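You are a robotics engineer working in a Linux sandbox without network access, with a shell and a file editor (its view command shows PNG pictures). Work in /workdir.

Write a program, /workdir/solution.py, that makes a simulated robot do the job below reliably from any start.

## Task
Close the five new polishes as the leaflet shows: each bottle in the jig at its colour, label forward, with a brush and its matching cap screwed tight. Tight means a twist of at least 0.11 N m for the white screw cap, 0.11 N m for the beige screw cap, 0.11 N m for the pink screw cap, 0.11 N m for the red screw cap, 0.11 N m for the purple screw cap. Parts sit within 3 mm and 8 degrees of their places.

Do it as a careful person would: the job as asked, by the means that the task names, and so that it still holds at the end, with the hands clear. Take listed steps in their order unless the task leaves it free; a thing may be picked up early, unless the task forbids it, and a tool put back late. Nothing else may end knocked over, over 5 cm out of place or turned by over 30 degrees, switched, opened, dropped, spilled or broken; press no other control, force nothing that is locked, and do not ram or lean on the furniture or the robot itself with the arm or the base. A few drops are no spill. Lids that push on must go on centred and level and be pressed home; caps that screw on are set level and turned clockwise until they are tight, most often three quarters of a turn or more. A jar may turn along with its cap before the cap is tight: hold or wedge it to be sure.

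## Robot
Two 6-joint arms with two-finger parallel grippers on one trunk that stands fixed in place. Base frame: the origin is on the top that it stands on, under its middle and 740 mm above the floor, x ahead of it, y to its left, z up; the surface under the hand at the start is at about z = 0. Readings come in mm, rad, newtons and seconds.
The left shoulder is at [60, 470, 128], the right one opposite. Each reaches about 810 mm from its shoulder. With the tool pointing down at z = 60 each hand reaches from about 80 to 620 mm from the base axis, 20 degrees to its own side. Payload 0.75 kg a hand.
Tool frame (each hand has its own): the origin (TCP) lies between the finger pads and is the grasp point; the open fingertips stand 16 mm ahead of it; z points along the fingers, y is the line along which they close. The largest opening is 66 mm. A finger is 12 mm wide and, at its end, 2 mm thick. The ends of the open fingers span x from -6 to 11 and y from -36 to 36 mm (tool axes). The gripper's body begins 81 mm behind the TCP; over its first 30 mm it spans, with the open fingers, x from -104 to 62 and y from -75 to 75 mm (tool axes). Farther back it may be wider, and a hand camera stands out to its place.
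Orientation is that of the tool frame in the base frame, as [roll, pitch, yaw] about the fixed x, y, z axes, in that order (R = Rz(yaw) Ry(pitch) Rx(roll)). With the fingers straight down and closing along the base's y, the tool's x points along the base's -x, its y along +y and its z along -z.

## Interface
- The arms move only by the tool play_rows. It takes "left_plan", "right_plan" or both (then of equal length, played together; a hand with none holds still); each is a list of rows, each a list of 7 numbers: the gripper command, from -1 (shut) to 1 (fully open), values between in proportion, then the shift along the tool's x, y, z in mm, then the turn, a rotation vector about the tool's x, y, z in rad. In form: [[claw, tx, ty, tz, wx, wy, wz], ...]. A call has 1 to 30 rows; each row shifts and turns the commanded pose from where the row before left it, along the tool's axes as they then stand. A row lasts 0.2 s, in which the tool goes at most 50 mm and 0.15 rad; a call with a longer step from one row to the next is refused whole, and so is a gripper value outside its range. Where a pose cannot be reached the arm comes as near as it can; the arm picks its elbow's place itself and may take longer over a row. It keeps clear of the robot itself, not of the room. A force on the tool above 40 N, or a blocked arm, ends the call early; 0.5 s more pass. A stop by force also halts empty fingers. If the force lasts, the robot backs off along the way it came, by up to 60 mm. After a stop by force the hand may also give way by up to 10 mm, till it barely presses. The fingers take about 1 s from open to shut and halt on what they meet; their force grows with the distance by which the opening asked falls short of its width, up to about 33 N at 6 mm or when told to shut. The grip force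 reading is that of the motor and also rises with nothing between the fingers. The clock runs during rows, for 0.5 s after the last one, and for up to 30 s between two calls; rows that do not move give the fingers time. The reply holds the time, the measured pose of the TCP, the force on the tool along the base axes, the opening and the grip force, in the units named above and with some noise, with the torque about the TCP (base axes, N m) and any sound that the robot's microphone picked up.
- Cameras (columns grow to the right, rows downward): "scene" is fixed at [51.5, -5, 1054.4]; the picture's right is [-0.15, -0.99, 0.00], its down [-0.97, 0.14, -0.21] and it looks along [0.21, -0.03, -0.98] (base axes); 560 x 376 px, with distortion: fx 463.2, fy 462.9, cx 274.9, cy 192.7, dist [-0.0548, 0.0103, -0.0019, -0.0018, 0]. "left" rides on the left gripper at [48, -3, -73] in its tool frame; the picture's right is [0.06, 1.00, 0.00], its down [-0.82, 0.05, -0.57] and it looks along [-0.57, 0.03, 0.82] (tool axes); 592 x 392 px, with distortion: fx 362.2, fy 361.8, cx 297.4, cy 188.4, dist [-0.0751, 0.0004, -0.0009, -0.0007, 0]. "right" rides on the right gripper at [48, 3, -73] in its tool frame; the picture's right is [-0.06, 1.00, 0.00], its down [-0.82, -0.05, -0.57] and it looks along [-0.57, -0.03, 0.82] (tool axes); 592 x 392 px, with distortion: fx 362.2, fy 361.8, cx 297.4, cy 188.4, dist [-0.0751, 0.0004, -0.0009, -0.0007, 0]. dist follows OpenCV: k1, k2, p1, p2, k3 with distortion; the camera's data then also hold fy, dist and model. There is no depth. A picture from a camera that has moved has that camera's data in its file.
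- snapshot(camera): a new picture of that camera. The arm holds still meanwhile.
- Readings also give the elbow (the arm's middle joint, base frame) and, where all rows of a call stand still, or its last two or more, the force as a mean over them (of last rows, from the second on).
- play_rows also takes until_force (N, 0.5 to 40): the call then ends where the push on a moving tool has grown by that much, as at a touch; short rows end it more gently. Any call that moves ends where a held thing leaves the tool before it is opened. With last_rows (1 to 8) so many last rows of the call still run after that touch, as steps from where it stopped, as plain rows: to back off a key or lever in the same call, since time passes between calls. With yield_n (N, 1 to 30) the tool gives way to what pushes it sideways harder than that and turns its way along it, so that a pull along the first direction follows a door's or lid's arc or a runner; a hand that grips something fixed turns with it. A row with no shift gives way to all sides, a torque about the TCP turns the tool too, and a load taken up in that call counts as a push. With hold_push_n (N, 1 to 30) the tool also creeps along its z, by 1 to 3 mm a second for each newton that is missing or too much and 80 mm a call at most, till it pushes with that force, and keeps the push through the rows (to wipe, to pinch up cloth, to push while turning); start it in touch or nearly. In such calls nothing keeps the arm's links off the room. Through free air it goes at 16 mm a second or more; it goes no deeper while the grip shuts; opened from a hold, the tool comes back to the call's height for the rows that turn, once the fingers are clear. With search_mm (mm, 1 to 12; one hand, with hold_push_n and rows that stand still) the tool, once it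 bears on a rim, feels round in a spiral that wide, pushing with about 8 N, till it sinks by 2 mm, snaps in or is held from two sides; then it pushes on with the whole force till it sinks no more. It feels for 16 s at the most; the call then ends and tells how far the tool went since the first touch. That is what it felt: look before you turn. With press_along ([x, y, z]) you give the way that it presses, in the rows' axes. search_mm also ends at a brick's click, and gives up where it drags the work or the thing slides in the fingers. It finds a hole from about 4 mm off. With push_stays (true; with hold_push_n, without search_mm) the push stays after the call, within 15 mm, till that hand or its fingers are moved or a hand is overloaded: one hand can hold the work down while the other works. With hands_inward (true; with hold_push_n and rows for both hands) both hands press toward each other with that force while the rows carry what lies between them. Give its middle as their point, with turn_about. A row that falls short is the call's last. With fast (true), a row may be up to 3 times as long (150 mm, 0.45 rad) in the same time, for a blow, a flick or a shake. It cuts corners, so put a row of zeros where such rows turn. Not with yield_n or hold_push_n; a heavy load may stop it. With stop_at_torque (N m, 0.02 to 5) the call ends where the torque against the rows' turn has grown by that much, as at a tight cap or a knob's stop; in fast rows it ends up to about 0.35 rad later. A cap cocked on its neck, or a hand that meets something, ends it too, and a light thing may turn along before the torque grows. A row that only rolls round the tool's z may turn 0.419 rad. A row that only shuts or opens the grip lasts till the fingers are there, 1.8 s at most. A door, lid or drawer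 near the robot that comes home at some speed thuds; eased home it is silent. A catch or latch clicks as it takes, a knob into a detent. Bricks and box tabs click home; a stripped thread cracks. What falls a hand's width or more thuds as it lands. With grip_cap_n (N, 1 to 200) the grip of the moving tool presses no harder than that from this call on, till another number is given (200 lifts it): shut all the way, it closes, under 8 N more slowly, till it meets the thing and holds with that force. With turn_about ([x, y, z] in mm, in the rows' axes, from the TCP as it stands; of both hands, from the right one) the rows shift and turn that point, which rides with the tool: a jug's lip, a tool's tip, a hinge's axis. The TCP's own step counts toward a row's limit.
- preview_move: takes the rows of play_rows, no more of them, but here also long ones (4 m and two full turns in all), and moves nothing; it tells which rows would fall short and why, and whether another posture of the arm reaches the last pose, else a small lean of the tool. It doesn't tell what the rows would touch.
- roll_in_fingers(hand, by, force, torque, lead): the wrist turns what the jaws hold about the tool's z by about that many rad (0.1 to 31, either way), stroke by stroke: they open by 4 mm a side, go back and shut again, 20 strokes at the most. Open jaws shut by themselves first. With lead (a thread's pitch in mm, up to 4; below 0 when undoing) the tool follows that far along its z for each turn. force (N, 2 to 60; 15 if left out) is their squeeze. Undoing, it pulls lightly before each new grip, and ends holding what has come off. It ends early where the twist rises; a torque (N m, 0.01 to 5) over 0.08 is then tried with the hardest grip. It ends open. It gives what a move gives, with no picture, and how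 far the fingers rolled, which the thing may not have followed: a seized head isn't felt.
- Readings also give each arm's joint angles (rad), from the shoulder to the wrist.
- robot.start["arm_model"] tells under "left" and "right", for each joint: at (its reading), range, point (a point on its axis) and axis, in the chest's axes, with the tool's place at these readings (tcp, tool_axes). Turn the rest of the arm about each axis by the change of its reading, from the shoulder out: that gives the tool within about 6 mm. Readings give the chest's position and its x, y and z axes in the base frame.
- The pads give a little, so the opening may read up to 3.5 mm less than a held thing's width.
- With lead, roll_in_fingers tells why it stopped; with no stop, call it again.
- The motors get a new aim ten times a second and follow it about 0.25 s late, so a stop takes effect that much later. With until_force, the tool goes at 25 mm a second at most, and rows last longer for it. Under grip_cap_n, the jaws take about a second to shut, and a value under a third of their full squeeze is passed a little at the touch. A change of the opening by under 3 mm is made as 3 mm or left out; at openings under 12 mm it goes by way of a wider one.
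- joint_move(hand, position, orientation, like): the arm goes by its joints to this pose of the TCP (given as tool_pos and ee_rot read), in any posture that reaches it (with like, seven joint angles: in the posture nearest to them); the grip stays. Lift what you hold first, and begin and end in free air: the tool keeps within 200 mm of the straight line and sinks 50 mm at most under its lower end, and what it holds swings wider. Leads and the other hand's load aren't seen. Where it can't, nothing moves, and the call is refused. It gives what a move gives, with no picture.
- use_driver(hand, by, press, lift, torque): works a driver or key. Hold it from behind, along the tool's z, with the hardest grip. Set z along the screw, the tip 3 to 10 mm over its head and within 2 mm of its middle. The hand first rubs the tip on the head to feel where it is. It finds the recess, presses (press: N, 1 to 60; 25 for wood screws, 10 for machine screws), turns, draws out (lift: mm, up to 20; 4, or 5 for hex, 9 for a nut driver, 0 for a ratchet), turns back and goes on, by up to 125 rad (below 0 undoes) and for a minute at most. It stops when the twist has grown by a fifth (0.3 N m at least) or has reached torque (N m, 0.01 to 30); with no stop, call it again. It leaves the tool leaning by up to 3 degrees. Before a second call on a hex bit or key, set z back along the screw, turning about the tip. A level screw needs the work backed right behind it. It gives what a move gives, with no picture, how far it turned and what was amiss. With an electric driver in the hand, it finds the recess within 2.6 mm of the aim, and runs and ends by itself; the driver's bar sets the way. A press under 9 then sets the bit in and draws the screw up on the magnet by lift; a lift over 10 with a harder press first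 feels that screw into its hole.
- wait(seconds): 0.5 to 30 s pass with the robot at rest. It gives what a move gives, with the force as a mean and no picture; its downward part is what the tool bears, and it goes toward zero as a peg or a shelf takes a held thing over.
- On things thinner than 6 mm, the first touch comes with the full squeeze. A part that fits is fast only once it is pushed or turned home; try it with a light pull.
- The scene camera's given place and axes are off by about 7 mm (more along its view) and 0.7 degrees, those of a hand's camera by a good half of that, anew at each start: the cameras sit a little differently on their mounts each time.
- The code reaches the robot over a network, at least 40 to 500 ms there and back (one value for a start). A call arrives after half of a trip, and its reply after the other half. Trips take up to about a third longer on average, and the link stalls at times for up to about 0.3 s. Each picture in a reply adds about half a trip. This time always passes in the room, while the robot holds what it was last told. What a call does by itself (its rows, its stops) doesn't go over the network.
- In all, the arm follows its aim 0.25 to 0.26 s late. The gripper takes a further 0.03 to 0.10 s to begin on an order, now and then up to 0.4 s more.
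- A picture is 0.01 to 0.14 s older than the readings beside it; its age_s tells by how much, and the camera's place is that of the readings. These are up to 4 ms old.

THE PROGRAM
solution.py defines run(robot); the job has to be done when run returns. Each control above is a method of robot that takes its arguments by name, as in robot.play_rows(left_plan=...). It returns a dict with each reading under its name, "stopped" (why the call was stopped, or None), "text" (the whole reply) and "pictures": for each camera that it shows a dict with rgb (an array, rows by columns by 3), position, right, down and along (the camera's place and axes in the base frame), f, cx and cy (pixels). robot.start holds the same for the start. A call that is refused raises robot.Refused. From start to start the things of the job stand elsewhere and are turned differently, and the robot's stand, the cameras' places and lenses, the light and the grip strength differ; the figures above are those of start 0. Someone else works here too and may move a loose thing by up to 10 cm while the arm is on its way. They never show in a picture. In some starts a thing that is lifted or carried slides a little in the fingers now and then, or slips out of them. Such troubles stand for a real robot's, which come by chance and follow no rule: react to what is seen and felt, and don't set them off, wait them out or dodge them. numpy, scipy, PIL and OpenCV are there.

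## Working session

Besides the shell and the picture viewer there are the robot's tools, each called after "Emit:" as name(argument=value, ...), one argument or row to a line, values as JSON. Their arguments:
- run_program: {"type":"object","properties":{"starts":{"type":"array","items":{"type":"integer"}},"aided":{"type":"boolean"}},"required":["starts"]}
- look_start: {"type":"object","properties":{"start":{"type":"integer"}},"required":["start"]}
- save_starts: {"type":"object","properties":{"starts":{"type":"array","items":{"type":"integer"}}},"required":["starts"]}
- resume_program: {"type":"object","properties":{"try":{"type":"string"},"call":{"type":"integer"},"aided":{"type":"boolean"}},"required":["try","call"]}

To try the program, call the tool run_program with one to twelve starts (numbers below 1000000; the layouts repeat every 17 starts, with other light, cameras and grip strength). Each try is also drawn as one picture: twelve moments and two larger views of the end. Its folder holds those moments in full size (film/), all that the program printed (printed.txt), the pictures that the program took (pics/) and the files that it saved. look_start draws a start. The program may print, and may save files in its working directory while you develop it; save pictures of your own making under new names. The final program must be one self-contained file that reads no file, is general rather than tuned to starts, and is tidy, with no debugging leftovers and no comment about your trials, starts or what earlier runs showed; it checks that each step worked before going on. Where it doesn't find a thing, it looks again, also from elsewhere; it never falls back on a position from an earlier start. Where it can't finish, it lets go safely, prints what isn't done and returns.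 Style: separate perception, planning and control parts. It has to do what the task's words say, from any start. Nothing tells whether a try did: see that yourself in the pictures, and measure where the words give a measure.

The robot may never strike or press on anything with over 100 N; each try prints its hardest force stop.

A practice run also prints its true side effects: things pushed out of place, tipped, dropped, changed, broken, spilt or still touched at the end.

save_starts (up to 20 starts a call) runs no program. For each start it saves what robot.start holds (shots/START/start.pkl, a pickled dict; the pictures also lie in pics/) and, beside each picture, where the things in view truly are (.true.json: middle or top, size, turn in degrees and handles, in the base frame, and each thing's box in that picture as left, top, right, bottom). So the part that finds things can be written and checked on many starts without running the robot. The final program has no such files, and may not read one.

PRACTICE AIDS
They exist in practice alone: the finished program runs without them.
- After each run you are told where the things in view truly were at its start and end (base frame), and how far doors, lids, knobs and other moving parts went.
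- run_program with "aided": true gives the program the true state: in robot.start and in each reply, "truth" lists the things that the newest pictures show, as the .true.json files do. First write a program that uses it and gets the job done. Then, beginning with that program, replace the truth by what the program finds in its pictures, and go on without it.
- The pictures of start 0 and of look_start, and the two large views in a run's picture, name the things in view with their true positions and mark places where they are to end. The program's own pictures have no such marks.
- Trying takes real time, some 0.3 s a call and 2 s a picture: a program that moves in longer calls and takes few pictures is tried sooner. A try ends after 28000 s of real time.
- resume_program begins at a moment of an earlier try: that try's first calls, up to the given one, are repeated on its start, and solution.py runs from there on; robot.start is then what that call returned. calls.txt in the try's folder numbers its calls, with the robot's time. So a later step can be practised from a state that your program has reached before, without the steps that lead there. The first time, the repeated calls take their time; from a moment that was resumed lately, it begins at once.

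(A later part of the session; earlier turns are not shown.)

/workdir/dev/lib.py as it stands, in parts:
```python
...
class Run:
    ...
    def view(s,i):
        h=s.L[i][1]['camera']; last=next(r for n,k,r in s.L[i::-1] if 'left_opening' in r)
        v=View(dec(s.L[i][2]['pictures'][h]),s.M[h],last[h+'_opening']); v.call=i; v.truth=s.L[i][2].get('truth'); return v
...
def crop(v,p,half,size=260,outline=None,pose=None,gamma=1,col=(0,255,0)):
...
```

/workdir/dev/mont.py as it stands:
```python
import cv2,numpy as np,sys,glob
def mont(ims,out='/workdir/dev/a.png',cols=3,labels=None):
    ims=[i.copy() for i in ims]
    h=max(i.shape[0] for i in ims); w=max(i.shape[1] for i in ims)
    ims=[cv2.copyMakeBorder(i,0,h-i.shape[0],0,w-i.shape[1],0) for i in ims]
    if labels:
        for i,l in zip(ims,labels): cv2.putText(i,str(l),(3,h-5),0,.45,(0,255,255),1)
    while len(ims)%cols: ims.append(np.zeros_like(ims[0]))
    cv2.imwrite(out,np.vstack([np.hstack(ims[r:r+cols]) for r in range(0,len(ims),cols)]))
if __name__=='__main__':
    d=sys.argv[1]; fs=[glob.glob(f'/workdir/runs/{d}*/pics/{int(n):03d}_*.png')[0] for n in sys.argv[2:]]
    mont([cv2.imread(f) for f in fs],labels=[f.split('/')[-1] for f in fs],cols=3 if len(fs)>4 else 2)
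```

```bash
cd /workdir/dev/src; cat d_things.py
```

```text
# ======================================================================================================================
# Perception: finding the things
# ======================================================================================================================

def blobs(view, mask, z, least, most):
    """Middles, at the height z, of the mask's patches whose area in square mm lies within the bounds."""
    mask = cv2.medianBlur(mask.astype(np.uint8) & view.free, 3)
    _, _, stats, middles = cv2.connectedComponentsWithStats(cv2.morphologyEx(mask, cv2.MORPH_CLOSE, np.ones((5, 5))))
    points = view.on_level(np.nan_to_num(middles), z)[1:]
    area = stats[1:, cv2.CC_STAT_AREA] / view.scale(points) ** 2
    return points[(area > least) & (area < most)]


def colour_scores(views, points, poses, colour, unseen=0.0):
    """For each pose, the share of these points that show in this colour (one for all, or one for each)."""
    placed, few = apply(poses, points), 0.2 * len(points)
    agree = sum(view.has_colour(placed, colour).sum(1) for view in views)
    return (agree + few * unseen) / (sum(view.shows(placed).sum(1) for view in views) + few)


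def row_poses(points, places):
    """Level poses that put two neighbours in a row of places on two of the points."""
    pitch = np.linalg.norm(places[1] - places[0])
    return [shift(*(a + b)[:2] / 2) @ turn(Z, bearing(b - a)) @ shift(*-(p + q)[:2] / 2)
            for a, b in itertools.permutations(points, 2) if abs(np.linalg.norm(b - a) / pitch - 1) < 0.15
            for p, q in zip(places, places[1:])]


def on_table(slide, spin):
    """The prior for a thing that is known to lie flat at its height."""
    return trust([slide, slide, 0.3, 0.1, 0.1, spin])


def find_jig(view, near=None):
    """The jig in one picture, by its row of coloured dots, trusting the camera's place only roughly."""
    guesses = row_poses(blobs(view, view.mask(*TINTED), DOTS[0, Z], 30, 300), DOTS) + ([] if near is None else [near])
    if not guesses:
        return None
    dots, colours = np.vstack([circle(3, 0, 4) + dot for dot in DOTS[1:]]), np.repeat(TINTED, 4)
    scores = edge_scores([view], JIG[::2], np.array(guesses), 7) + colour_scores([view], dots, np.array(guesses), colours)
    fits = [fit_outline([view], JIG, guesses[i], trust([12, 12, 12, 3, 3, 4]), (7, 5, 3, 2, 1.3, 1))
            for i in np.argsort(-scores)[:3]]
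    fits = [fit for fit in fits if fit.quality > 0.6 and fit.shown > 0.35
            and colour_scores([view], dots, fit.pose[None], colours)[0] > 0.4]
    return max(fits, key=lambda fit: fit.quality * (fit.shown + 1), default=None)


def calibrate(sightings, jig):
    """Set the arms' errors so that all sightings (view, jig in the camera's frame, information) agree; return the jig."""
    models = list({view.model: None for view, _, _ in sightings})
    size = len(ArmModel.SPREAD)
    jitter = np.diag([0.35, 0.35, 0.45, 0.002, 0.002, 0.002]) ** 2
    roots = np.array([np.linalg.cholesky(np.linalg.inv(np.linalg.inv(information + 1e-6 * np.eye(6)) + jitter)).T
                      for _, _, information in sightings])
    q, seen = np.array([view.q for view, _, _ in sightings]), np.array([local for _, local, _ in sightings])

    def level(x):
        return shift(*x[-3:-1]) @ turn(Z, x[-1] / 100)

    def misfits(x):
        cameras = np.zeros_like(seen)
        for i, model in enumerate(models):
            model.set_errors(x[i * size:(i + 1) * size] * ArmModel.SPREAD)
            own = np.array([view.model is model for view, _, _ in sightings])
            cameras[own] = model.camera(q[own])
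        return np.einsum("nij,nj->ni", roots, gap(cameras @ seen, level(x)))

    def residuals(x):
        misfit = misfits(x)
        softened = misfit / (1 + (misfit ** 2).sum(1, keepdims=True) / 25) ** 0.35
        return np.r_[softened.ravel(), x[:-3]]

    start = np.r_[np.concatenate([model.errors / ArmModel.SPREAD for model in models]), jig[:2, 3], 100 * bearing(jig[:3, X])]
    solution = least_squares(residuals, start, max_nfev=30).x
    return level(solution), np.linalg.norm(misfits(solution), axis=1)


def find_leaflet(views):
    """The leaflet, by its cream sheet and its frames; it may stand anywhere ahead and face the robot more or less."""
    sheet = apply(SHEET, np.column_stack(grid(np.linspace(-195, 195, 14), np.linspace(-145, 40, 8), [0])))
    around = np.column_stack(grid(np.linspace(-240, 240, 13), [-15], [0]))
    around = np.vstack([around, apply(SHEET, np.column_stack(grid([-225, 225], np.linspace(-140, 0, 4), [0])))])
    best = shift(450) @ turn(Z, -np.pi / 2)
    for reach, angle, count in ((np.array([180, 300]), 0.7, 15), (np.array([30, 45]), 0.1, 9), (np.array([9, 12]), 0.03, 7)):
        x, y, yaw = grid(*(np.linspace(-r, r, count) for r in (*reach, angle)))
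        poses = shift(x, y) @ best @ turn(Z, yaw)
        placed = apply(poses, np.vstack([sheet, around]))
        cream = sum(view.shows(placed) * (view.has_colour(placed, WHITE) - 0.5) for view in views)
        scores = cream @ np.r_[np.ones(len(sheet)), np.full(len(around), -2.0)]
        best = poses[np.argmax(scores)]
    poses = fit_outline(views, LEAFLET, best, on_table(10, 3), (7, 4, 2)).pose @ shift(np.arange(-90, 91, 4))
    fit = fit_outline(views, LEAFLET, poses[np.argmax(edge_scores(views, LEAFLET, poses, 7))], on_table(10, 3), (4, 2))
    return fit.pose if colour_scores(views, sheet, fit.pose[None], WHITE)[0] > 0.4 else None


def find_rack(views):
    """The black rack, by the row of bright brush heads on it."""
    guesses, heads = [], HOLES + [0, 0, 47]
    for view in views:
        spots = cv2.morphologyEx(np.log(view.rgb[..., 1] + 0.02), cv2.MORPH_TOPHAT, np.ones((35, 35))) > 0.55
        guesses += row_poses(blobs(view, spots & ~view.mask(*TINTED), heads[0, Z], 50, 300), heads)
    if not guesses:
        return None
    views = sorted(views, key=lambda view: -view.shows(np.array(guesses)[:, :3, 3]).mean())[:8]
    scores = edge_scores(views, RACK[::2], np.array(guesses), 7, unseen=1.0)
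    fits = [fit_outline(views, RACK, guesses[i], on_table(6, 3), (5, 3, 1.5)) for i in np.argsort(-scores)[:3]]
    best = max(fits, key=lambda fit: fit.quality)
    return best.pose if best.quality > 0.4 else None


@dataclass(eq=False)
class Part:
    """A bottle, brush or cap, and what is known of it."""
    kind: Kind
    colour: int
    pose: np.ndarray = None                     # None while it has not been found
    last: np.ndarray = None                     # where it was last seen, while it is missing
    sunk: float = -1.0                          # up to this height it is hidden in what holds it
    oriented: bool = False                      # whether its label's side, or its mouth's end, is known
    views: list = field(default_factory=list)   # views of it where it is now
    looks: int = 0                              # how many of these were taken from close by
    pocket: int = None                          # where it has been set in
    turned: float = 0.0                         # how far it has been screwed on
    tight: bool = False

    def __str__(self):
        return "brush" if self.kind is BRUSHES else f"{COLOURS[self.colour]} {self.kind.name}"

    @property
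    def nested(self):
        return self.sunk > 0 or self.pocket is not None

    @property
    def middle(self):
        """The middle of as much of it as shows."""
        return apply(self.pose, [0, 0, self.mid_height])[0]

    @property
    def mid_height(self):
        return (max(self.sunk, 0) + self.kind.height) / 2

    @property
    def core(self):
        return apply(self.pose, self.kind.core.mean(0))[0]

    @property
    def outline(self):
        return self.kind.outline[self.kind.outline[:, Z] > self.sunk]


def silhouette(view, part, pose):
    return cv2.convexHull(view.project(apply(pose, part.outline[::3, POINT])).astype(np.int32))


def cover(view, part, pose):
    """The part's silhouette in pixels that show, the share of them in its colour, and that share just around it."""
    hull, pace = silhouette(view, part, pose), int(np.clip(2 * view.scale(pose[:3, 3]), 2, 10))
    inside, near, far = (np.zeros(view.free.shape, np.uint8) for _ in range(3))
    for mask, width in ((inside, 1), (near, 2 * pace), (far, 5 * pace)):
        cv2.polylines(cv2.fillConvexPoly(mask, hull, 1), [hull], True, 1, width)
    inside, ring, match = (inside & view.free) > 0, (far & ~near & view.free) > 0, view.mask(part.colour)
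    return inside.sum(), (match & inside).sum() / (inside.sum() + 1), (match & ring).sum() / (ring.sum() + 1)


def evenness(view, points):
    """From 0 to 1, how nearly these points show in one shade."""
    shades = view.sample(view.lab, view.project(points)) * View.LAB_UNIT
    return np.clip(2 - np.linalg.norm(shades.std(0)) / 2.5, 0, 1)


def likeness(views, part, fit):
    """How much the pictures look like the part at the fitted pose: near 1 for the part itself, under 0.5 for none."""
    if part.kind is BRUSHES and part.pocket is not None:    # an empty neck has much the same outline, but no plain top
        top = apply(fit.pose, BRUSH_TOP)
        return (fit.quality + 0.15) * np.mean([evenness(view, top) for view in views if view.shows(top).all()] or [0])
    if part.kind is BRUSHES:
        aside = [view for view in views if part.sunk < 0 and unit(view.eye - fit.pose[:3, 3]) @ fit.pose[:3, Z] < 0.975]
        dark, pale = (float(np.squeeze(colour_scores(aside, points, fit.pose[None], colour, unseen=1.0)))
                      for points, colour in ((BRUSHES.core, BLACK), (STEM, PALE)))
        return (fit.quality + 0.15) * min(1.0, dark / 0.5) * min(1.0, pale / 0.85, fit.shown / 0.4)
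    area, fill, spill = np.array([cover(view, part, fit.pose) for view in views]).T
    fill, spill = (area @ share / (area.sum() + 1) for share in (fill, spill))
    return (fit.quality + 0.3 * fill - spill * (part.sunk < 0)) * min(1.0, fill / 0.25, fit.shown / 0.4)


def best_views(views, point, count):
    """The sharpest few views that show the neighbourhood of a point."""
    around = point + circle(14, 0, 8)
    worth = [view.shows(around).mean() ** 3 * view.scale(point) for view in views]
    return [views[i] for i in np.argsort(worth)[::-1][:count] if worth[i] > 0.1]


def fit_about(views, part, pose, height, prior, spreads):
    """Fit a part, the prior applying to the point at this height on its axis."""
    centred = part.outline - np.r_[0, 0, height, np.zeros(10)]
    fit = fit_outline(views, centred, pose @ shift(z=height), prior, spreads)
    fit.pose = fit.pose @ shift(z=-height)
    return fit


def is_upright(pose):
    return abs(pose[Z, Z]) > 0.95


def refit(views, part, pose, slide=3.0, rise=1.5, tilt=0.2):
    """A part's pose near the given one, and its likeness; slide, rise and tilt (degrees) tell how far off that may be."""
    prior = trust([slide, slide, rise, tilt, tilt, 8]) + (0 if part.kind.square else trust([np.inf] * 5 + [0.2], pose[:3, :3]))
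    fit = fit_about(views, part, pose, part.mid_height, prior, (3, 2, 1.3, 1))
    return fit.pose, likeness(views, part, fit)


def best_first(pairs):
    return sorted(pairs, key=lambda pair: -pair[1])


def colouring(views, part, poses):
    """For each pose, from 0 to 1, how well the colours there suit the part."""
    scores = colour_scores(views, part.kind.core, poses, part.colour)
    return scores * colour_scores(views, STEM, poses, PALE) ** 2 if part.kind is BRUSHES else scores


def rough_scores(views, part, poses):
    """A quick measure of how much the pictures look like the part at each pose."""
    return edge_scores(views, part.outline[::3], poses, 3, unseen=0.3) + 0.3 * colouring(views, part, poses)


def wander(views, part, pose, spread, count=250):
    """The most likely pose about a guess, found by random steps of this spread (angles in degrees) that narrow."""
    random, centre = np.random.default_rng(0), shift(*part.kind.core.mean(0))
    best = (pose @ centre)[None]
    for scale in 0.65 ** np.arange(6):
        steps = scale * np.r_[spread[:3], np.radians(spread[3:])] * random.normal(size=(count, 6))
        trials = np.concatenate([best, nudge(best[random.integers(len(best), size=count)], steps)])
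        best = trials[np.argsort(-rough_scores(views, part, trials @ inverse(centre)))[:10]]
    return best[0] @ inverse(centre)


def rest_poses(kind, rest, level, eye, points, yaws):
    """Poses of a part that rests in this way on a level, its core on the ray from the eye through one of the points."""
    (tilt, height), (index, yaw) = rest, grid(range(len(points)), yaws)
    poses = shift(z=level + height) @ turn(Z, yaw) @ turn(Y, np.radians(tilt)) @ inverse(kind.middle)
    cores, rays = apply(poses, kind.core.mean(0))[:, 0], points[index] - eye
    return shift(*(eye + rays * (cores[:, Z:] - eye[Z]) / rays[:, Z:] - cores).T) @ poses


def fit_resting(views, part, point, levels):
    """The best few poses, with their likeness, of a part that rests on one of the levels near where the first view shows the point."""
    kind, guesses = part.kind, []
    around = point + min(kind.width / 2, 9) * np.column_stack(grid(np.linspace(-1, 1, 7), np.linspace(-1, 1, 7), [0]))
    for rest, level in itertools.product(kind.rests, levels):
        span = 2 * np.pi if rest[0] else np.pi / 2 if kind.square else 0.1
        yaws = np.arange(0, span, np.pi / (36 if kind is BRUSHES else 12))
        poses = rest_poses(kind, rest, level, views[0].eye, around, yaws)
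        poses = poses[np.argsort(-colouring(views, part, poses))[:max(49, len(poses) // 4)]]
        scores = rough_scores(views, part, poses)
        guesses.append((poses[np.argmax(scores)], scores.max()))
    return best_first(refit(views, part, pose) for pose, _ in best_first(guesses)[:4])


def fit_leaning(views, part, guess):
    """The pose and likeness of a part that may lean on something; one that nearly stands is taken to stand."""
    pose, like = refit(views, part, wander(views, part, guess, [4, 4, 7, 25, 25, 25]), rise=3, tilt=6)
    if abs(pose[Z, Z]) < 0.985:
        return pose, like
    upright = nudge(pose @ part.kind.middle, np.r_[0, 0, 0, np.cross(pose[:3, Z], UP) * np.sign(pose[Z, Z])])
    return refit(views, part, upright @ inverse(part.kind.middle))


def fit_loose(views, part, levels):
    """The pose and likeness of a loose part that is known only roughly, by two views or more."""
    fits = fit_resting(views, part, part.core, levels)
    if len(views) > 1 and fits[0][1] < part.kind.likeness + 0.15:
        pose, like = best_first(fit_leaning(views, part, guess) for guess, _ in fits)[0]
        if like > fits[0][1] + 0.1:
            return pose, like
    return fits[0]


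def colour_spots(views, part, is_open_ground):
    """Places on open ground where the part's colour shows as it would on the part."""
    def seen_in(view):
        return bristle_spots(view, part) if part.kind is BRUSHES else blobs(view, view.mask(part.colour), 20.0, 170, 2600)

    points, spots = np.array([point for view in views for point in seen_in(view) if is_open_ground(point, view.eye)]), []
    for point in points:
        if all(np.linalg.norm(point - spot) > 14 for spot in spots):
            near = points[np.linalg.norm(points - point, axis=1) < 14]
            spots.append(point if part.kind is BRUSHES else np.median(near, 0))
    return spots


def bristle_spots(view, brush):
    """The dark spots from which something like a brush extends, the most likely first."""
    rows, columns = np.nonzero(view.mask(BLACK)[::3, ::3])
    if not len(rows):
        return np.zeros((0, 3))
    points = view.on_level(3 * np.c_[columns, rows], 6.0)
    points = points[np.unique(np.round(points / 4), axis=0, return_index=True)[1]]
    worth = np.zeros(len(points))
    for rest in BRUSHES.rests:
        poses = rest_poses(BRUSHES, rest, BOARD_TOP / 2, view.eye, points, np.arange(0, 6.28 if rest[0] else 0.1, np.pi / 18))
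        scores = edge_scores([view], brush.outline[::9], poses, 5, unseen=0.5) * colouring([view], brush, poses)
        worth = np.maximum(worth, scores.reshape(len(points), -1).max(1))
    return points[np.argsort(-worth)[:np.count_nonzero(worth > 0.03)]]


def fit_held(view, part, hold, margin):
    """The pose in the tool frame of a part that was held like this, and whether it fits better by the margin as having slid."""
    def merit(fit):
        points, colours = BRISTLES_ON_STEM
        return fit.quality + 0.4 * (part.kind is BRUSHES and colour_scores([view], points, fit.pose[None], colours, 0.8)[0])

    height = part.kind.pinches[0][0]
    prior = trust([1.0, 0.5, 1.0, 0.3, 0.7, 0.3], view.tool[:3, :3])
    pinch = hold @ shift(z=height)
    x, z, pitch = grid(np.arange(-6, 6.1, 1.0), np.arange(-6, 10.1, 1.0), np.radians(np.arange(-30, 30.1, 2.5)))
    slid = view.tool @ shift(x + pinch[X, 3], pinch[Y, 3], z + pinch[Z, 3]) @ turn(Y, pitch) @ make_pose(hold[:3, :3], [0, 0, 0])
    slid = slid @ shift(z=-height)
    scores = edge_scores([view], part.outline[::4], slid, 3)
    kept, *others = (fit_about([view], part, guess, height, prior, (4, 3, 2, 1.3))
                     for guess in [view.tool @ hold, *slid[np.argsort(-scores)[:3]]])
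    best = max(others, key=merit)
    say('     alt',round(merit(kept),2),round(merit(best),2),(gap(inverse(view.tool)@best.pose@shift(z=height),pinch)*[1,1,1,57,57,57])[[0,2,4]])
    fit = best if merit(best) > merit(kept) + margin else kept
    return inverse(view.tool) @ fit.pose, fit is best


def unhidden(eye, points, obstacles):
    """Whether no obstacle lies between the eye and any of the points."""
    rays = points[:, None] + unit(eye - points)[:, None] * np.arange(4, 110, 4)[:, None]
    return all(distance(rays, obstacle).min() > 0 for obstacle in obstacles)


def sharpness(eye, face):
    """Pixels for each mm, about, of a flat face (a pose with z pointing out of it) where it is most foreshortened."""
    way = eye - face[:3, 3]
    return 362 * (way @ face[:3, Z]) / (way ** 2).sum(-1)


def label_evidence(view, face):
    """Above zero where a bottle's face shows a bright label with a dark line of text, below zero where it is blank."""
    def detail(image):
        return cv2.GaussianBlur(image, (0, 0), 1.2) - cv2.GaussianBlur(image, (0, 0), 5)

    x, y = np.meshgrid(np.arange(-15, 15.1, 0.5), np.arange(16, -18.1, -0.5))
    label = sum(shade * ((np.abs(x) < half_x) & (np.abs(y - row) < half_y)) for shade, half_x, half_y, row in LABEL_PRINT)
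    label = detail(cv2.GaussianBlur(label.astype(np.float32), (0, 0), 1))
    pixels = view.project(apply(face, np.c_[x.ravel(), y.ravel(), 0 * x.ravel()])).reshape(*x.shape, 2)
    seen = detail(np.log(view.sample(view.rgb, pixels)[..., 0] + 0.02))
    match = sum(cv2.matchTemplate(seen[top - 6:bottom + 6, left - 4:right + 4], label[top:bottom, left:right],
                                  cv2.TM_CCOEFF_NORMED) for top, bottom, left, right in ((12, 55, 6, 55), (22, 43, 12, 49)))
    return (match.max() / 2 - 0.57) / 0.1


def mouth_evidence(view, face):
    """Above zero where a cap's end shows a dark hole, below zero where it is closed."""
    def light(*radii):
        points = apply(face, np.vstack([circle(radius, 0) for radius in radii]))
        return np.median(np.log(view.sample(view.rgb, view.project(points)).sum(1) + 0.03))

    return (light(8.3, 9) - light(1.5, 3, 4.5) - 0.22) / 0.1


def telling_faces(part):
    """The poses that a part might have for all that its outline tells, each with the face that would then be marked."""
    if part.kind is BOTTLES:
        return [(pose, pose @ LABEL) for pose in part.pose @ turn(Z, np.arange(4) * np.pi / 2)]
    return [(pose, pose @ turn(X, np.pi)) for pose in (part.pose, part.pose @ shift(z=CAPS.height) @ turn(Y, np.pi))]


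def legibility(part, eye, face, obstacles):
    """From 0 to 1, how well the mark on a face can be made out from there."""
    least = 0.4 if part.kind is BOTTLES else 0.25
    share = np.clip((sharpness(eye, face) - least) / 0.3, 0, 1)
    return share if share > 0 and unhidden(eye, apply(face, rectangle(7, 6, 0)), obstacles) else 0.0


def face_evidence(part, views, obstacles):
    """For each telling face, what the views say for (+) or against (-) its bearing the label or the mouth."""
    read = label_evidence if part.kind is BOTTLES else mouth_evidence
    evidence = []
    for _, face in telling_faces(part):
        weights = [(view, legibility(part, view.eye, face, obstacles)) for view in views
                   if view.shows(apply(face, rectangle(12, 11, 0, 5))).all()]
        evidence.append(sum(weight * np.clip(read(view, face), -1.6, 1.6) for view, weight in weights if weight))
    return np.clip(evidence, -2, 3)
```

```bash
cd /workdir; cat dev/devlog.py dev/lib.py dev/show.sh dev/t51.py; ls runs/028_start100030; grep -n "pink" runs/028_start100030/out.txt | cut -c1-200 | head -80
```

```text
import pickle as _pk, time as _tm
_N=[0]; _OUT=open('out.txt','w'); _LOGF=open('log.pkl','wb'); _TRUTH={}
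np.set_printoptions(precision=2,suppress=True,linewidth=200,legacy='1.25')
def say(*a): print(f'[{_N[0]-1}]',*a,file=_OUT,flush=True)
def _log(n,k,r):
    r=dict(r); r['pictures']={c:{**p,'rgb':cv2.imencode('.png',p['rgb'])[1]} for c,p in r.get('pictures',{}).items()}
    _pk.dump((n,k,r),_LOGF); _LOGF.flush(); _N[0]+=1
    if 'truth' in r: _TRUTH['last']=r['truth']
class _Spy:
    def __init__(s,r): s.r=r; s.start=r.start; s.Refused=r.Refused; _log('start',{},r.start)
    def __getattr__(s,n):
        f=getattr(s.r,n)
        def g(**k):
            r=f(**k); _log(n,k,r)
            if r.get('stopped') or 'sound' in r.get('text',''): say('   !!',str(r.get('stopped'))[:75],[l for l in r['text'].split('\n') if 'sound' in l])
            return r
        return g
_run=run
def run(robot):
    t=_tm.process_time()
    try: _run(_Spy(robot))
    except Exception:
        import traceback; say(traceback.format_exc()); print('CRASH',traceback.format_exc().strip().split('\n')[-1])
    finally:
        import resource; say('cpu',_tm.process_time()-t,'MB',resource.getrusage(0).ru_maxrss//1024)
import glob,pickle,os,sys,time
_src=''.join(open(f).read() for f in sorted(glob.glob('/workdir/dev/src/[a-z]_*.py')) if 'shapes0' not in f)
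exec(compile(_src,'sol','exec'))
open('/tmp/sol','w').write(_src)
from mont import mont
np.set_printoptions(precision=2,suppress=True,linewidth=200)
RUNS=['012_start0','012_start15']+[f'013_start{s}' for s in (1,2,4,5,7,9,11,12,13,14,16)]
def rpose(r,h): return make_pose(Rotation.from_euler('xyz',r[h+'_ee_rot']).as_matrix(),r[h+'_tool_pos'])
def say(*a): print(*a)
def dec(p): return p if p['rgb'].ndim==3 else {**p,'rgb':cv2.imdecode(p['rgb'],1)}
def logof(run):
    f=open(f'/workdir/runs/{run}/log.pkl','rb'); L=[]
    try:
        while True: L.append(pickle.load(f))
    except (EOFError,pickle.UnpicklingError): pass
    return L[0] if isinstance(L[0],list) else L
def outof(run): return open(f'/workdir/runs/{run}/out.txt').read()
def calof(run):
    import ast,re
    return {h:np.array(e) for h,e in ast.literal_eval(re.findall(r'CAL (.*)',outof(run))[-1]).items()}
class Run:
    def __init__(s,run):
        s.name=run; s.L=logof(run); st=s.L[0][2]; s.out=outof(run)
        s.M={h:ArmModel(h,inverse(rpose(st,h))@camera_pose(st['pictures'][h])) for h in HANDS}
        for h,e in calof(run).items(): s.M[h].set_errors(e)
        s.snaps=[i for i,(n,k,r) in enumerate(s.L) if n=='snapshot']
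        for i in s.snaps[:36:3]: s.view(i)
        import re
        m=re.search(r'MAP jig \[(.*?)\] (\S+)',s.out); s.jig=shift(*map(float,m.group(1).split()))@turn(Z,np.radians(float(m.group(2))))
    def view(s,i):
        h=s.L[i][1]['camera']; last=next(r for n,k,r in s.L[i::-1] if 'left_opening' in r)
        v=View(dec(s.L[i][2]['pictures'][h]),s.M[h],last[h+'_opening']); v.call=i; v.truth=s.L[i][2].get('truth'); return v
def load(run,cal=True):
    L=logof(run); s=L[0][2]
    M={h:ArmModel(h,inverse(rpose(s,h))@camera_pose(s['pictures'][h])) for h in HANDS}; V=[]; truth={}
    if cal and os.path.exists(f'/workdir/dev/cal/{run}.pkl'):
        for h,e in pickle.load(open(f'/workdir/dev/cal/{run}.pkl','rb')).items(): M[h].set_errors(e)
    for i,(n,k,r) in enumerate(L):
        if 'left_tool_pos' in r: last=r
        for t in r.get('truth',[]): truth[t['name']+(str(t['centre']) if 'brush' in t['name'] else '')]=t
        if n=='snapshot':
            for h,p in r['pictures'].items():
                if h!='scene': v=View(dec(p),M[h],last[h+'_opening']); v.tag=r.get('tag'); v.truth=r.get('truth'); v.call=i; V.append(v)
    return M,V,truth
def tpose(t,z=None): return shift(t['centre'][0],t['centre'][1],t['foot_top_z'][0] if z is None else z)@turn(Z,np.radians(t['yaw']))
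def crop(v,p,half,size=260,outline=None,pose=None,gamma=1,col=(0,255,0)):
    c=v.project(np.array(p,float)); s=size/(2*half*v.scale(np.array(p,float)))
    A=np.array([[s,0,size/2-s*c[0]],[0,s,size/2-s*c[1]]]); im=cv2.warpAffine(v.picture['rgb'][...,::-1],A,(size,size),flags=cv2.INTER_CUBIC)
    if gamma!=1: im=(255*(im/255.)**gamma).astype(np.uint8)
    if outline is not None:
        S=outline[facing(outline,apply(inverse(pose),v.pose[:3,3])[0])]
        for u in v.project(apply(pose,S[:,POINT]))*s+A[:,2]: cv2.circle(im,tuple(np.round(u).astype(int)),0 if size<400 else 1,col,-1)
    return im
# show.sh run from to
awk -v a=$2 -v b=$3 '{n=substr($1,2)+0} n>=a&&n<=b' /workdir/runs/$1/out.txt | sed 's/\[[-0-9., e]\{60,\}.*$//' | cut -c1-${4:-170}
from lib import *
import sys
# t51 run calls... : montage of snapshots
L=logof(sys.argv[1]); ims=[]
for i in map(int,sys.argv[2:]):
    while L[i][0]!='snapshot': i+=1
    p=list(L[i][2]['pictures'].values())[0]
    im=dec(p)['rgb'][...,::-1].copy(); cv2.putText(im,str(i),(5,20),0,0.7,(0,255,0),2); ims.append(im)
while len(ims)%3: ims.append(0*ims[0])
cv2.imwrite('a.png',np.vstack([np.hstack(ims[j:j+3]) for j in range(0,len(ims),3)]))
calls.txt
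film
film.png
log.pkl
out.txt
pics
printed.txt
solution.py
38:[76]   evidence pink bottle [ 0.    0.    0.   -0.74] False
39:[76]   found pink bottle [236.23 364.59  34.12] 0.76
40:[76]   evidence pink cap [0.  0.9] False
41:[76]   found pink cap [ 184.72 -388.38   10.77] 1.08
87:[117]   follow pink bottle 0 True 0.0 [-0.05 -0.04 -0.18] [-0.13 -0.13  0.03  0.05 -0.03  1.45] 0.86
88:[117]   evidence pink bottle [ 0.    0.    0.   -0.77] False
167:[202]   follow pink bottle 1 True 0.0 [-0.1  -0.12  0.66] [ 0.07 -0.03  0.24 -0.04  0.01  1.34] 0.76
168:[202]   evidence pink bottle [ 0.    1.6  -1.2  -0.78] True
169:[202] MOVE pink bottle 2 left  -0.0 0.0 0.0 True 3.0 [236.08 364.43  34.6 ]
171:[205]   follow pink bottle 2 False 0.0 [ 0.08  0.08 -0.06] [ 0.03  0.08 -0.12 -0.01  0.09 -0.76] 0.85
174:[208]   follow pink bottle 3 False 0.0 [-0.01  0.01 -0.1 ] [ 0.12  0.09  0.19 -0.05  0.12 -0.73] 0.81
176:[214]   gripped pink bottle 27.0 [-0.03 -0.29 -0.39  0.17 -0.06  0.09]
177:[214]   LOST pink bottle [236.15 364.52  34.44]
179:[216]   HOLD pink bottle [-0.14  0.25 -0.33 -0.12 -0.4   0.05]  [-0.0, -1.0, 0.0014, 3.2195, -1.0, 0.0, -0.0, -0.0, -0.0, -0.0014, -1.0, 36.1131]
180:[218] DROP 18/28 pink bottle [284.73 167.55 134.12]
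182:[221] SETBACK the pink bottle did not get to its place
184:[225]   search pink bottle [255.85 191.9  255.39] [(array([282., 197.,  26.]), 0.87)]
185:[229]   CONFIRM pink bottle [282.25 196.55  26.07] 1.0 False 0.75
186:[229]   evidence pink bottle [ 0.   -1.41 -1.6  -1.6 ] True
187:[229] MOVE pink bottle 2 left  -0.0 0.0 0.0 True 3.0 [282.25 196.55  26.07]
190:[233]   follow pink bottle 2 False 0.0 [0.05 0.03 0.06] [ 0.03  0.11 -0.11  0.06  0.02  0.05] 0.75
194:[236]   follow pink bottle 3 False 0.0 [-0.02  0.   -0.  ] [-0.06 -0.16  0.24  0.08  0.05  0.33] 0.74
196:[242]   gripped pink bottle 27.0 [ 0.88  0.68 -0.22  0.15 -0.2   0.07]
197:[242]   LOST pink bottle [282.28 196.58  26.12]
199:[244]   HOLD pink bottle [-0.53  0.17 -0.33 -0.01 -0.28  0.01]  [-0.0, -1.0, -0.0027, 3.9979, -1.0, 0.0, -0.0, -0.0, 0.0, 0.0027, -1.0, 36.2689]
202:[248]   HOLD pink bottle [-0.03 -0.02 -0.03  0.03 -0.1  -0.02]  [0.0001, -1.0, 0.0022, 3.3399, -1.0, -0.0001, -0.0001, 0.1701, 0.0001, -0.0022, -1.0, 35.9389]
207:[250]   HOLD pink bottle [-0.02  0.03 -0.04 -0.04 -0.07 -0.  ]  [0.0001, -1.0, 0.0022, 3.3399, -1.0, -0.0001, -0.0001, 0.1701, 0.0001, -0.0022, -1.0, 35.9389]
213:[257]   HOLD pink bottle [ 0.05 -0.01 -0.16 -0.03 -0.12  0.  ]  [0.0001, -1.0, 0.0022, 3.3399, -1.0, -0.0001, -0.0001, 0.1701, 0.0001, -0.0022, -1.0, 35.9389]
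220:[266]   SEAT pink bottle [-0.25 -0.3   0.97] 0.9
285:[344]   follow pink cap 0 True 90.0 [-0.17 -0.06  1.24] [ 0.13 -0.14  0.07  0.02  0.02 -0.83] 1.04
286:[344]   evidence pink cap [-0.58  0.93] True
289:[347]   follow pink cap 1 True 90.0 [-0.05 -0.05  0.08] [-0.13 -0.09  0.23  0.01  0.02 -0.37] 1.01
290:[347]   evidence pink cap [-1.28  0.94] True
544:[705] MOVE pink cap 2 right  -45.0 45.0 45.0 True 2.5 [ 184.5  -388.5    12.09]
545:[708]   follow pink cap 2 False 90.0 [-0.36 -0.59 -0.09] [-0.26  0.12 -0.03 -0.01 -0.01 -0.03] 1.1
547:[711]   follow pink cap 3 False 90.0 [-0.3  -0.01 -0.07] [-0.26  0.07 -0.   -0.   -0.   -0.02] 1.09
549:[717]   gripped pink cap 21.1 [ 0.08  0.4  -0.61  0.01 -0.21 -0.07]
550:[717]   LOST pink cap [ 183.84 -389.09   11.93]
552:[719]   HOLD pink cap [-1.07  0.08 -0.25  0.    0.09 -0.  ]  [0.705, 0.0, -0.7092, 18.4488, 0.0, -1.0, -0.0, -0.0, -0.7092, -0.0, -0.705, 25.7549]
553:[721] DROP 15/25 pink cap [ 325.23 -182.64   99.03]
555:[725] SETBACK the pink cap did not get to its place
557:[729]   search pink cap [ 295.22 -203.02  257.1 ] [(array([ 363., -173.,   15.]), 0.84)]
558:[733]   CONFIRM pink cap [ 361.73 -173.38   18.69] 1.0 False 0.84
559:[733]   evidence pink cap [0. 3.] True
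560:[733] MOVE pink cap 2 right  -45.0 135.0 45.0 False 2.5 [ 361.73 -173.38   18.69]
561:[737]   follow pink cap 2 False 180.0 [-0.35  0.14 -2.3 ] [-0.36  0.37 -0.69 -0.   -0.    0.  ] 1.0
563:[741]   follow pink cap 3 False 180.0 [-0.22  0.27 -0.28] [-0.17  0.27 -0.28 -0.03 -0.01  0.  ] 0.95
565:[748]   gripped pink cap 20.8 [-0.24 -0.   -1.95  0.28 -0.09 -0.1 ]
566:[748]   LOST pink cap [ 361.16 -172.97   16.11]
568:[750]   HOLD pink cap [-1.32  0.31 -0.67  0.05 -0.04  0.05]  [0.4988, 0.4988, -0.7088, 19.3269, -0.7071, 0.7071, 0.0, -0.0, 0.5012, 0.5012, 0.7054, -4.7991]
569:[750] SETBACK in carry the pink cap cannot be set the way it is held
570:[752] SETBACK in carry the pink cap cannot be set the way it is held
571:[754] SETBACK in carry the pink cap cannot be set the way it is held
573:[778] SETBACK the pink cap had to be put down
574:[783]   search pink cap [ 336.66 -202.84  260.12] [(array([ 363., -173.,   16.]), 0.97)]
575:[787]   CONFIRM pink cap [ 362.31 -173.83   18.92] 1.0 False 0.89
576:[787]   evidence pink cap [0. 3.] True
577:[787] MOVE pink cap 2 right  -45.0 135.0 45.0 False 2.5 [ 362.31 -173.83   18.92]
578:[791]   follow pink cap 2 False 180.0 [-0.45  0.06 -2.41] [-0.48  0.31 -0.71 -0.01  0.    0.  ] 1.0
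580:[795]   follow pink cap 3 False 180.0 [-0.33  0.2  -0.47] [-0.22  0.1  -0.25 -0.03 -0.    0.  ] 0.95
582:[801]   gripped pink cap 20.8 [-0.13  1.11 -0.13 -0.01  0.29 -0.3 ]
583:[801]   LOST pink cap [ 361.53 -173.57   16.03]
585:[803]   HOLD pink cap [-0.95  0.22 -0.47  0.01 -0.05  0.01]  [0.4982, 0.4982, -0.7096, 17.5316, -0.7071, 0.7071, 0.0, 0.0, 0.5018, 0.5018, 0.7046, -4.0002]
586:[803] SETBACK in carry the pink cap cannot be set the way it is held
587:[805] SETBACK in carry the pink cap cannot be set the way it is held
588:[806] SETBACK in carry the pink cap cannot be set the way it is held
590:[830] SETBACK the pink cap had to be put down
591:[835]   search pink cap [ 337.76 -201.    257.37] [(array([ 364., -172.,   16.]), 0.96)]
592:[839]   CONFIRM pink cap [ 362.99 -173.1    18.86] 1.0 False 0.89
593:[839]   evidence pink cap [0. 3.] True
594:[839] MOVE pink cap 2 right  -45.0 135.0 45.0 False 2.5 [ 362.99 -173.1    18.86]
595:[843]   follow pink cap 2 False 180.0 [-0.41  0.16 -2.35] [-0.48  0.54 -0.57 -0.01  0.01  0.  ] 1.0
597:[847]   follow pink cap 3 False 180.0 [-0.34  0.27 -0.58] [-0.12  0.12 -0.16 -0.03 -0.01  0.  ] 0.96
599:[853]   gripped pink cap 20.8 [-0.39  0.88 -1.05  0.09  0.06 -0.36]
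600:[853]   LOST pink cap [ 362.23 -172.67   15.93]
602:[855]   HOLD pink cap [-1.03  0.24 -0.79  0.03 -0.13  0.03]  [0.499, 0.499, -0.7085, 18.1655, -0.7071, 0.7071, 0.0, -0.0, 0.501, 0.501, 0.7057, -4.6922]
603:[855] SETBACK in carry the pink cap cannot be set the way it is held
604:[857] SETBACK in carry the pink cap cannot be set the way it is held
605:[858] SETBACK in carry the pink cap cannot be set the way it is held
607:[882] SETBACK the pink cap had to be put down
```

```bash
cd /workdir/dev; cat > t91.py <<'E'
from lib import *
R=Run('028_start100030')
ims=[]
for i in [i for i in R.snaps if 222<=i<=243]:
    v=R.view(i); ims.append(crop(v,[282,197,26],45,300)); cv2.putText(ims[-1],str(i),(5,20),0,0.7,(0,255,0),2)
    print(i,v.eye,[ (t['centre'],t.get('yaw')) for t in v.truth or [] if 'pink' in t['name']])
cv2.imwrite('a.png',np.hstack(ims))
E
python t91.py; sh show.sh 028_start100030 214 270
```

```text
225 [255.85 191.9  255.39] [([286.0, 200.0, 26.0], 179.0), ([195.0, -386.0, 11.0], -122.0)]
227 [176.92 291.88 153.08] [([286.0, 200.0, 26.0], 179.0), ([195.0, -386.0, 11.0], -122.0)]
229 [364.75 235.59 161.49] [([286.0, 200.0, 26.0], 179.0), ([195.0, -386.0, 11.0], -122.0)]
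233 [284.73 148.96 157.7 ] [([286.0, 200.0, 26.0], 179.0), ([195.0, -386.0, 11.0], -122.0)]
236 [284.51 149.1  135.77] [([286.0, 200.0, 26.0], 179.0), ([195.0, -386.0, 11.0], -122.0)]
[214]   gripped pink bottle 27.0 [-0.03 -0.29 -0.39  0.17 -0.06  0.09]
[214]   LOST pink bottle [236.15 364.52  34.44]
[216]      alt 0.63 0.64 [-0.02 -0.55 -0.51]
[216]   HOLD pink bottle [-0.14  0.25 -0.33 -0.12 -0.4   0.05]  
[218] DROP 18/28 pink bottle [284.73 167.55 134.12]
[219] SETBACK in carry test drop
[221] SETBACK the pink bottle did not get to its place
[225]   follow beige bottle 9 False 0.0 [-0.    0.13  0.11] [-0.22  1.45  0.18  0.02 -0.05 -0.89] 0.74
[225]   search pink bottle [255.85 191.9  255.39] [(array([282., 197.,  26.]), 0.87)]
[229]   CONFIRM pink bottle [282.25 196.55  26.07] 1.0 False 0.75
[229]   evidence pink bottle [ 0.   -1.41 -1.6  -1.6 ] True
[229] MOVE pink bottle 2 left  -0.0 0.0 0.0 True 3.0 [282.25 196.55  26.07]
[233]   follow white bottle 9 False 0.0 [-0.04 -0.08 -0.12] [ 0.01 -0.28  0.31 -0.02  0.01  0.9 ] 0.7
[233]   follow beige bottle 10 False 0.0 [0.09 0.19 0.41] [-0.21  0.67  0.29  0.05 -0.03  0.68] 0.73
[233]   follow pink bottle 2 False 0.0 [0.05 0.03 0.06] [ 0.03  0.11 -0.11  0.06  0.02  0.05] 0.75
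[235]    descend 24 0.7/35.7(+0.9,3N) 0.4/24.0(-0.0,2N) [-0.2 -0.   0.1]
[236]   follow white bottle 10 False 0.0 [-0.01 -0.    0.02] [-0.07 -0.35  0.44 -0.01  0.01  0.92] 0.67
[236]   follow beige bottle 11 False 0.0 [-0.01  0.02  0.06] [-0.16  1.15 -0.28  0.07 -0.04  0.33] 0.73
[236]   follow pink bottle 3 False 0.0 [-0.02  0.   -0.  ] [-0.06 -0.16  0.24  0.08  0.05  0.33] 0.74
[241]    descend 0.0 0.3/18.6(-0.6,3N) 0.5/14.2(+0.2,3N) 0.9/9.4(-0.1,2N) 0.3/3.8(-0.9,2N) 1.2/0.1(+0.1,3N) [-0.3  0.1 -0.1]
[242]   gripped pink bottle 27.0 [ 0.88  0.68 -0.22  0.15 -0.2   0.07]
[242]   LOST pink bottle [282.28 196.58  26.12]
[244]      alt 0.63 0.64 [-0.61 -0.19 -0.2 ]
[244]   HOLD pink bottle [-0.53  0.17 -0.33 -0.01 -0.28  0.01]  
[247]    descend 30.0 1.1/36.9(-1.2,2N) 1.1/28.9(-1.1,2N) [-0.3  0.   0.2]
[248]      alt 0.65 0.65 [-0.03 -0.03 -0.1 ]
[248]   HOLD pink bottle [-0.03 -0.02 -0.03  0.03 -0.1  -0.02]  
[248]   AIM [0.1  0.08 0.04] 0.68 0.45
[248]   over 26.0 [ 0.47  0.81 28.98]
[249]    descend 26.0 1.5/26.5(+0.5,2N) [ 0.2 -0.5 -0.1]
[250]      alt 0.67 0.67 [-0.02 -0.04 -0.07]
[250]   HOLD pink bottle [-0.02  0.03 -0.04 -0.04 -0.07 -0.  ]  
[250]   AIM [-0.02  0.12  0.21] 0.69 0.44
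[250]   over 18.0 [-0.81 -1.14 26.52]
[252]    descend 18.0 0.4/22.2(-0.1,2N) 1.5/17.6(-0.4,2N) [-0.3  0.3 -0. ]
[256]    centre 1.5/0.0 0.9/-0.5 2.1/-2.0 1.6/-2.2 0.4/-0.3
[257]      alt 0.65 0.65 [ 0.05 -0.16 -0.12]
[257]   HOLD pink bottle [ 0.05 -0.01 -0.16 -0.03 -0.12  0.  ]  
[257]   AIM [0.06 0.18 0.1 ] 0.67 0.39
[257]   over 18.0 [-0.2   0.24 17.41]
[259]    descend 0.0 2.7/15.7(+2.6,1N) 2.5/14.9(+5.8,6N) [ 0.2  0.1 -0. ]
[260]    !! stopped in row 2 (left hand): it sank and bears again, or is held from two  []
[260]   FELT [-0.75  0.8   1.01] 0, 0.0], [0.0, 0.0, 1.0]] stopped in row 2 (left hand): it sank and bears again, or is held from two sides; the commanded pose is now the
[262]    descend 0.0 0.3/1.0(+2.0,13N) 0.3/1.0(+4.0,13N) [0.2 0.1 0.1]
[266]   SEAT pink bottle [-0.25 -0.3   0.97] 0.9
[266] MOVE beige bottle 1 left  -0.0 0.0 0.0 True 3.0 [298.59 255.46  34.86]
[268]   follow beige bottle 12 False 0.0 [0.05 0.21 0.35] [-0.09  0.86 -0.89  0.1  -0.04  0.83] 0.78
```

View /workdir/dev/a.png

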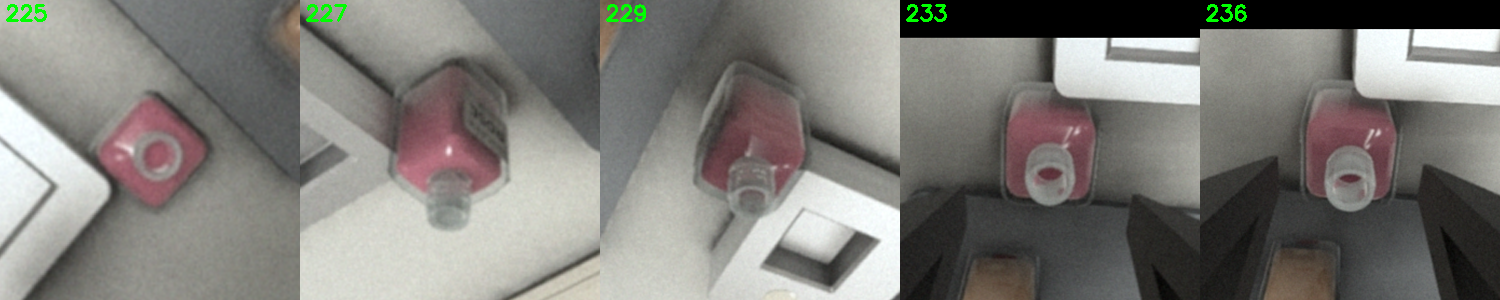

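```bash
cd /workdir/dev; grep -l faces.pkl t*.py; cat $(grep -l faces.pkl t*.py | head -1); cat src/c_vision.py | head -120; ls ../runs | awk -F_ '{print $1}' | uniq -c | tr '\n' ' '; du -sh ../runs
```

```text
t34.py
t35.py
t36.py
from lib import *
D=[]
x,y=np.meshgrid(np.arange(-15,15.1,.5),np.arange(16,-18.1,-.5))
for run in RUNS:
    M,V,T=load(run); S=[v for v in V if v.tag in('bottles','near')and v.model.hand=='left']; P={}
    for c,name in enumerate(COLOURS):
        t=T[f'square {name} bottle']; P[c],l=fit_part(S,BOTTLES,c,np.array(t['centre']))
    for c in range(5):
        if run=='012_start0' and c==1: continue
        obs=[box(P[k],(28,28,38),(0,0,19),4) for k in P if k!=c]+[box(P[k],(13,13,51),(0,0,25),6) for k in P if k!=c]
        for k in range(4):
            F=P[c]@turn(Z,k*np.pi/2)@shift(0,-14,23.5)@turn(X,np.pi/2)
            for v in S+[v for v in V if v.tag=='survey']:
                sh=sharpness(v,F)
                if sh>.35 and v.shows(apply(F,rectangle(13,12,0))).all() and unhidden(v,apply(F,rectangle(7,7,0)),obs):
                    px=v.project(apply(F,np.c_[x.ravel(),y.ravel(),0*x.ravel()])).reshape(*x.shape,2)
                    D.append(dict(run=run,c=c,k=k,sh=sh,cos=sh/v.scale(F[:3,3]),rgb=v.sample(v.rgb,px),tint=v.sample(v.tint,px),col=v.sample(v.colours,px,cv2.INTER_NEAREST)))
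pickle.dump(D,open('faces.pkl','wb')); print(len(D))


# ======================================================================================================================
# Perception: pictures and edges
# ======================================================================================================================

# For each of COLOURS: the range of its hue in degrees, that of its strength, and its least brightness.
PALETTE = (((-95, -35), (0.022, 0.11), -0.9), ((-65, -15), (0.11, 0.5), -1.4), ((12, 29), (0.15, 0.62), -1.6),
           ((-10, 12), (0.2, 3.0), -3.0), ((29, 65), (0.12, 1.2), -3.0))


def camera_pose(picture):
    left, _, right = np.linalg.svd(np.column_stack([picture["right"], picture["down"], picture["along"]]))
    return make_pose(left @ right, picture["position"])


class View:
    """A picture of a hand camera, and the ways to measure in it."""

    DIRECTIONS, LAB_UNIT = 8, 0.01

    def __init__(self, picture, model, opening):
        self.picture, self.model, self.opening = picture, model, opening
        self.q = backward(model.hand, camera_pose(picture) @ inverse(model.mount))
        self.lab = np.round(cv2.cvtColor(self.rgb, cv2.COLOR_RGB2Lab) / self.LAB_UNIT).astype(np.int16)
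        self.update()
        self.colours = self.name_colours(self.tint())

    @property
    def rgb(self):
        return cv2.GaussianBlur(self.picture["rgb"].astype(np.float32) / 255, (0, 0), 0.6)

    def update(self):
        """Take the camera's place from the arm's latest calibration, and mask the fingers."""
        self.tool, self.pose = self.model.tool(self.q), self.model.camera(self.q)
        covered = np.zeros(self.lab.shape[:2], np.uint8)
        for side in (-1, 1):
            sections = self.project(apply(self.tool, finger_points(self.opening, side)[:-2].reshape(-1, 3)))
            for pair in zip(sections.reshape(-1, 4, 2), sections.reshape(-1, 4, 2)[1:]):
                cv2.fillConvexPoly(covered, cv2.convexHull(np.vstack(pair).astype(np.int32)), 1)
        dark = (self.lab[..., 0] < 0.5 * np.percentile(self.lab[..., 0], 85)).astype(np.uint8)
        self.free = 1 - cv2.dilate(dark & cv2.dilate(covered, np.ones((17, 17))) | cv2.erode(covered, np.ones((21, 21))),
                                   np.ones((5, 5)))

    def tint(self):
        """Each pixel's red and blue against its green, and its brightness: logarithms, zero for the bare table."""
        rgb = self.rgb
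        red, green, blue = np.moveaxis(np.log(cv2.GaussianBlur(rgb, (0, 0), 1.2) + 0.02), -1, 0)
        tint = np.stack([red - green, blue - green, green], -1)
        bright = (self.free > 0) & (rgb.max(2) < 0.97) & (green > np.percentile(green, 85) - 0.35)
        if bright.sum() > 1000:
            self.model.table_tints.append(np.median(tint[bright], 0))
        return tint - np.median(self.model.table_tints or [np.zeros(3)], 0).astype(np.float32)

    def name_colours(self, tint):
        """For each pixel, a bit for each colour that is set where that shows; only small dark spots count as BLACK."""
        strength = np.hypot(tint[..., 0], tint[..., 1])
        hue = np.degrees(np.arctan2(tint[..., 1], tint[..., 0]))
        masks = [(hue > hues[0]) & (hue <= hues[1]) & (strength > strengths[0]) & (strength <= strengths[1])
                 & (tint[..., 2] > darkest) for hues, strengths, darkest in PALETTE]
        darker = cv2.morphologyEx(tint[..., 2], cv2.MORPH_BLACKHAT, np.ones((15, 15)))
        masks += [(darker > 0.55) & (strength < 0.25), (darker < 0.2) & (strength < 0.16) & (tint[..., 2] > -1.0)]
        return sum(mask.astype(np.uint8) << index for index, mask in enumerate(masks)) * self.free

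    def mask(self, *colours):
        return self.colours & sum(1 << colour for colour in colours) > 0

    @property
    def eye(self):
        return self.pose[:3, 3]

    def hide(self, hull):
        """Leave a region of the picture out of further measurements."""
        cv2.polylines(cv2.fillConvexPoly(self.free, hull, 0), [hull], True, 0, 7)

    def project(self, points):
        picture = self.picture
        local = (points - self.eye) @ self.pose[:3, :3]
        depth = np.maximum(local[..., Z], 1)
        x, y = (np.clip(local[..., i] / depth, -1.5, 1.5) for i in (X, Y))
        k1, k2, p1, p2, k3 = picture["dist"]
        r = np.minimum(x * x + y * y, 2)
        radial = 1 + r * (k1 + r * (k2 + r * k3))
        return np.stack([picture["f"] * (x * radial + 2 * p1 * x * y + p2 * (r + 2 * x * x)) + picture["cx"],
                         picture["fy"] * (y * radial + p1 * (r + 2 * y * y) + 2 * p2 * x * y) + picture["cy"]], -1)

    def on_level(self, pixels, z):
        """Where the rays of these pixels meet the height z."""
        picture = self.picture
        matrix = np.array([[picture["f"], 0, picture["cx"]], [0, picture["fy"], picture["cy"]], [0, 0, 1]])
        flat = cv2.undistortPoints(np.reshape(pixels, (-1, 1, 2)).astype(float), matrix, np.array(picture["dist"], float))
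        rays = np.c_[flat[:, 0], np.ones(len(flat))] @ self.pose[:3, :3].T
        return self.eye + rays * ((z - self.pose[Z, 3]) / np.minimum(rays[:, Z], -0.05))[:, None]

    def scale(self, points):
        """Pixels for each mm at these points."""
        return self.picture["f"] / np.maximum((points - self.eye) @ self.pose[:3, Z], 1)

    @staticmethod
    def sample(image, pixels, mode=cv2.INTER_LINEAR):
        rows = pixels.reshape(len(pixels), -1, 2).astype(np.float32)
        return cv2.remap(image, rows, None, mode).reshape(pixels.shape[:-1] + image.shape[2:])

    def shows(self, points):
        """Which points lie in the picture, clear of the fingers."""
        return self.sample(self.free, self.project(points), cv2.INTER_NEAREST) > 0

    def has_colour(self, points, colour):
        return self.sample(self.colours, self.project(points), cv2.INTER_NEAREST) >> colour & 1

    def nearest_edges(self, points, tangents, spread):
        """For edge samples: their pixels and normals, the way to the edges near them, their weight, and which show."""
        pixels = self.project(points)
        along = unit(self.project(points + 0.1 * tangents) - pixels)
        across = along[:, ::-1] * [-1, 1]
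        reach = np.ceil(2.5 * spread + 2)
        steps = np.arange(-reach, reach + 0.01, 0.5)
        lines = (pixels[:, None] + steps[:, None] * across[:, None]).astype(np.float32)
        strips = [lines + (side * along[:, None]).astype(np.float32) for side in (-1.5, 0, 1.5)]
        profile = sum(self.sample(self.lab, strip).astype(np.float32) for strip in strips)
      1 002       1 003       3 004       1 005       1 006       1 007       1 008       1 009       1 010       1 011       2 012      11 013       2 014       2 015       1 016       2 017      11 018       2 019       1 020       6 021      11 022       9 023       1 024      11 025       1 026      11 027      12 028 9.2G	../runs
```

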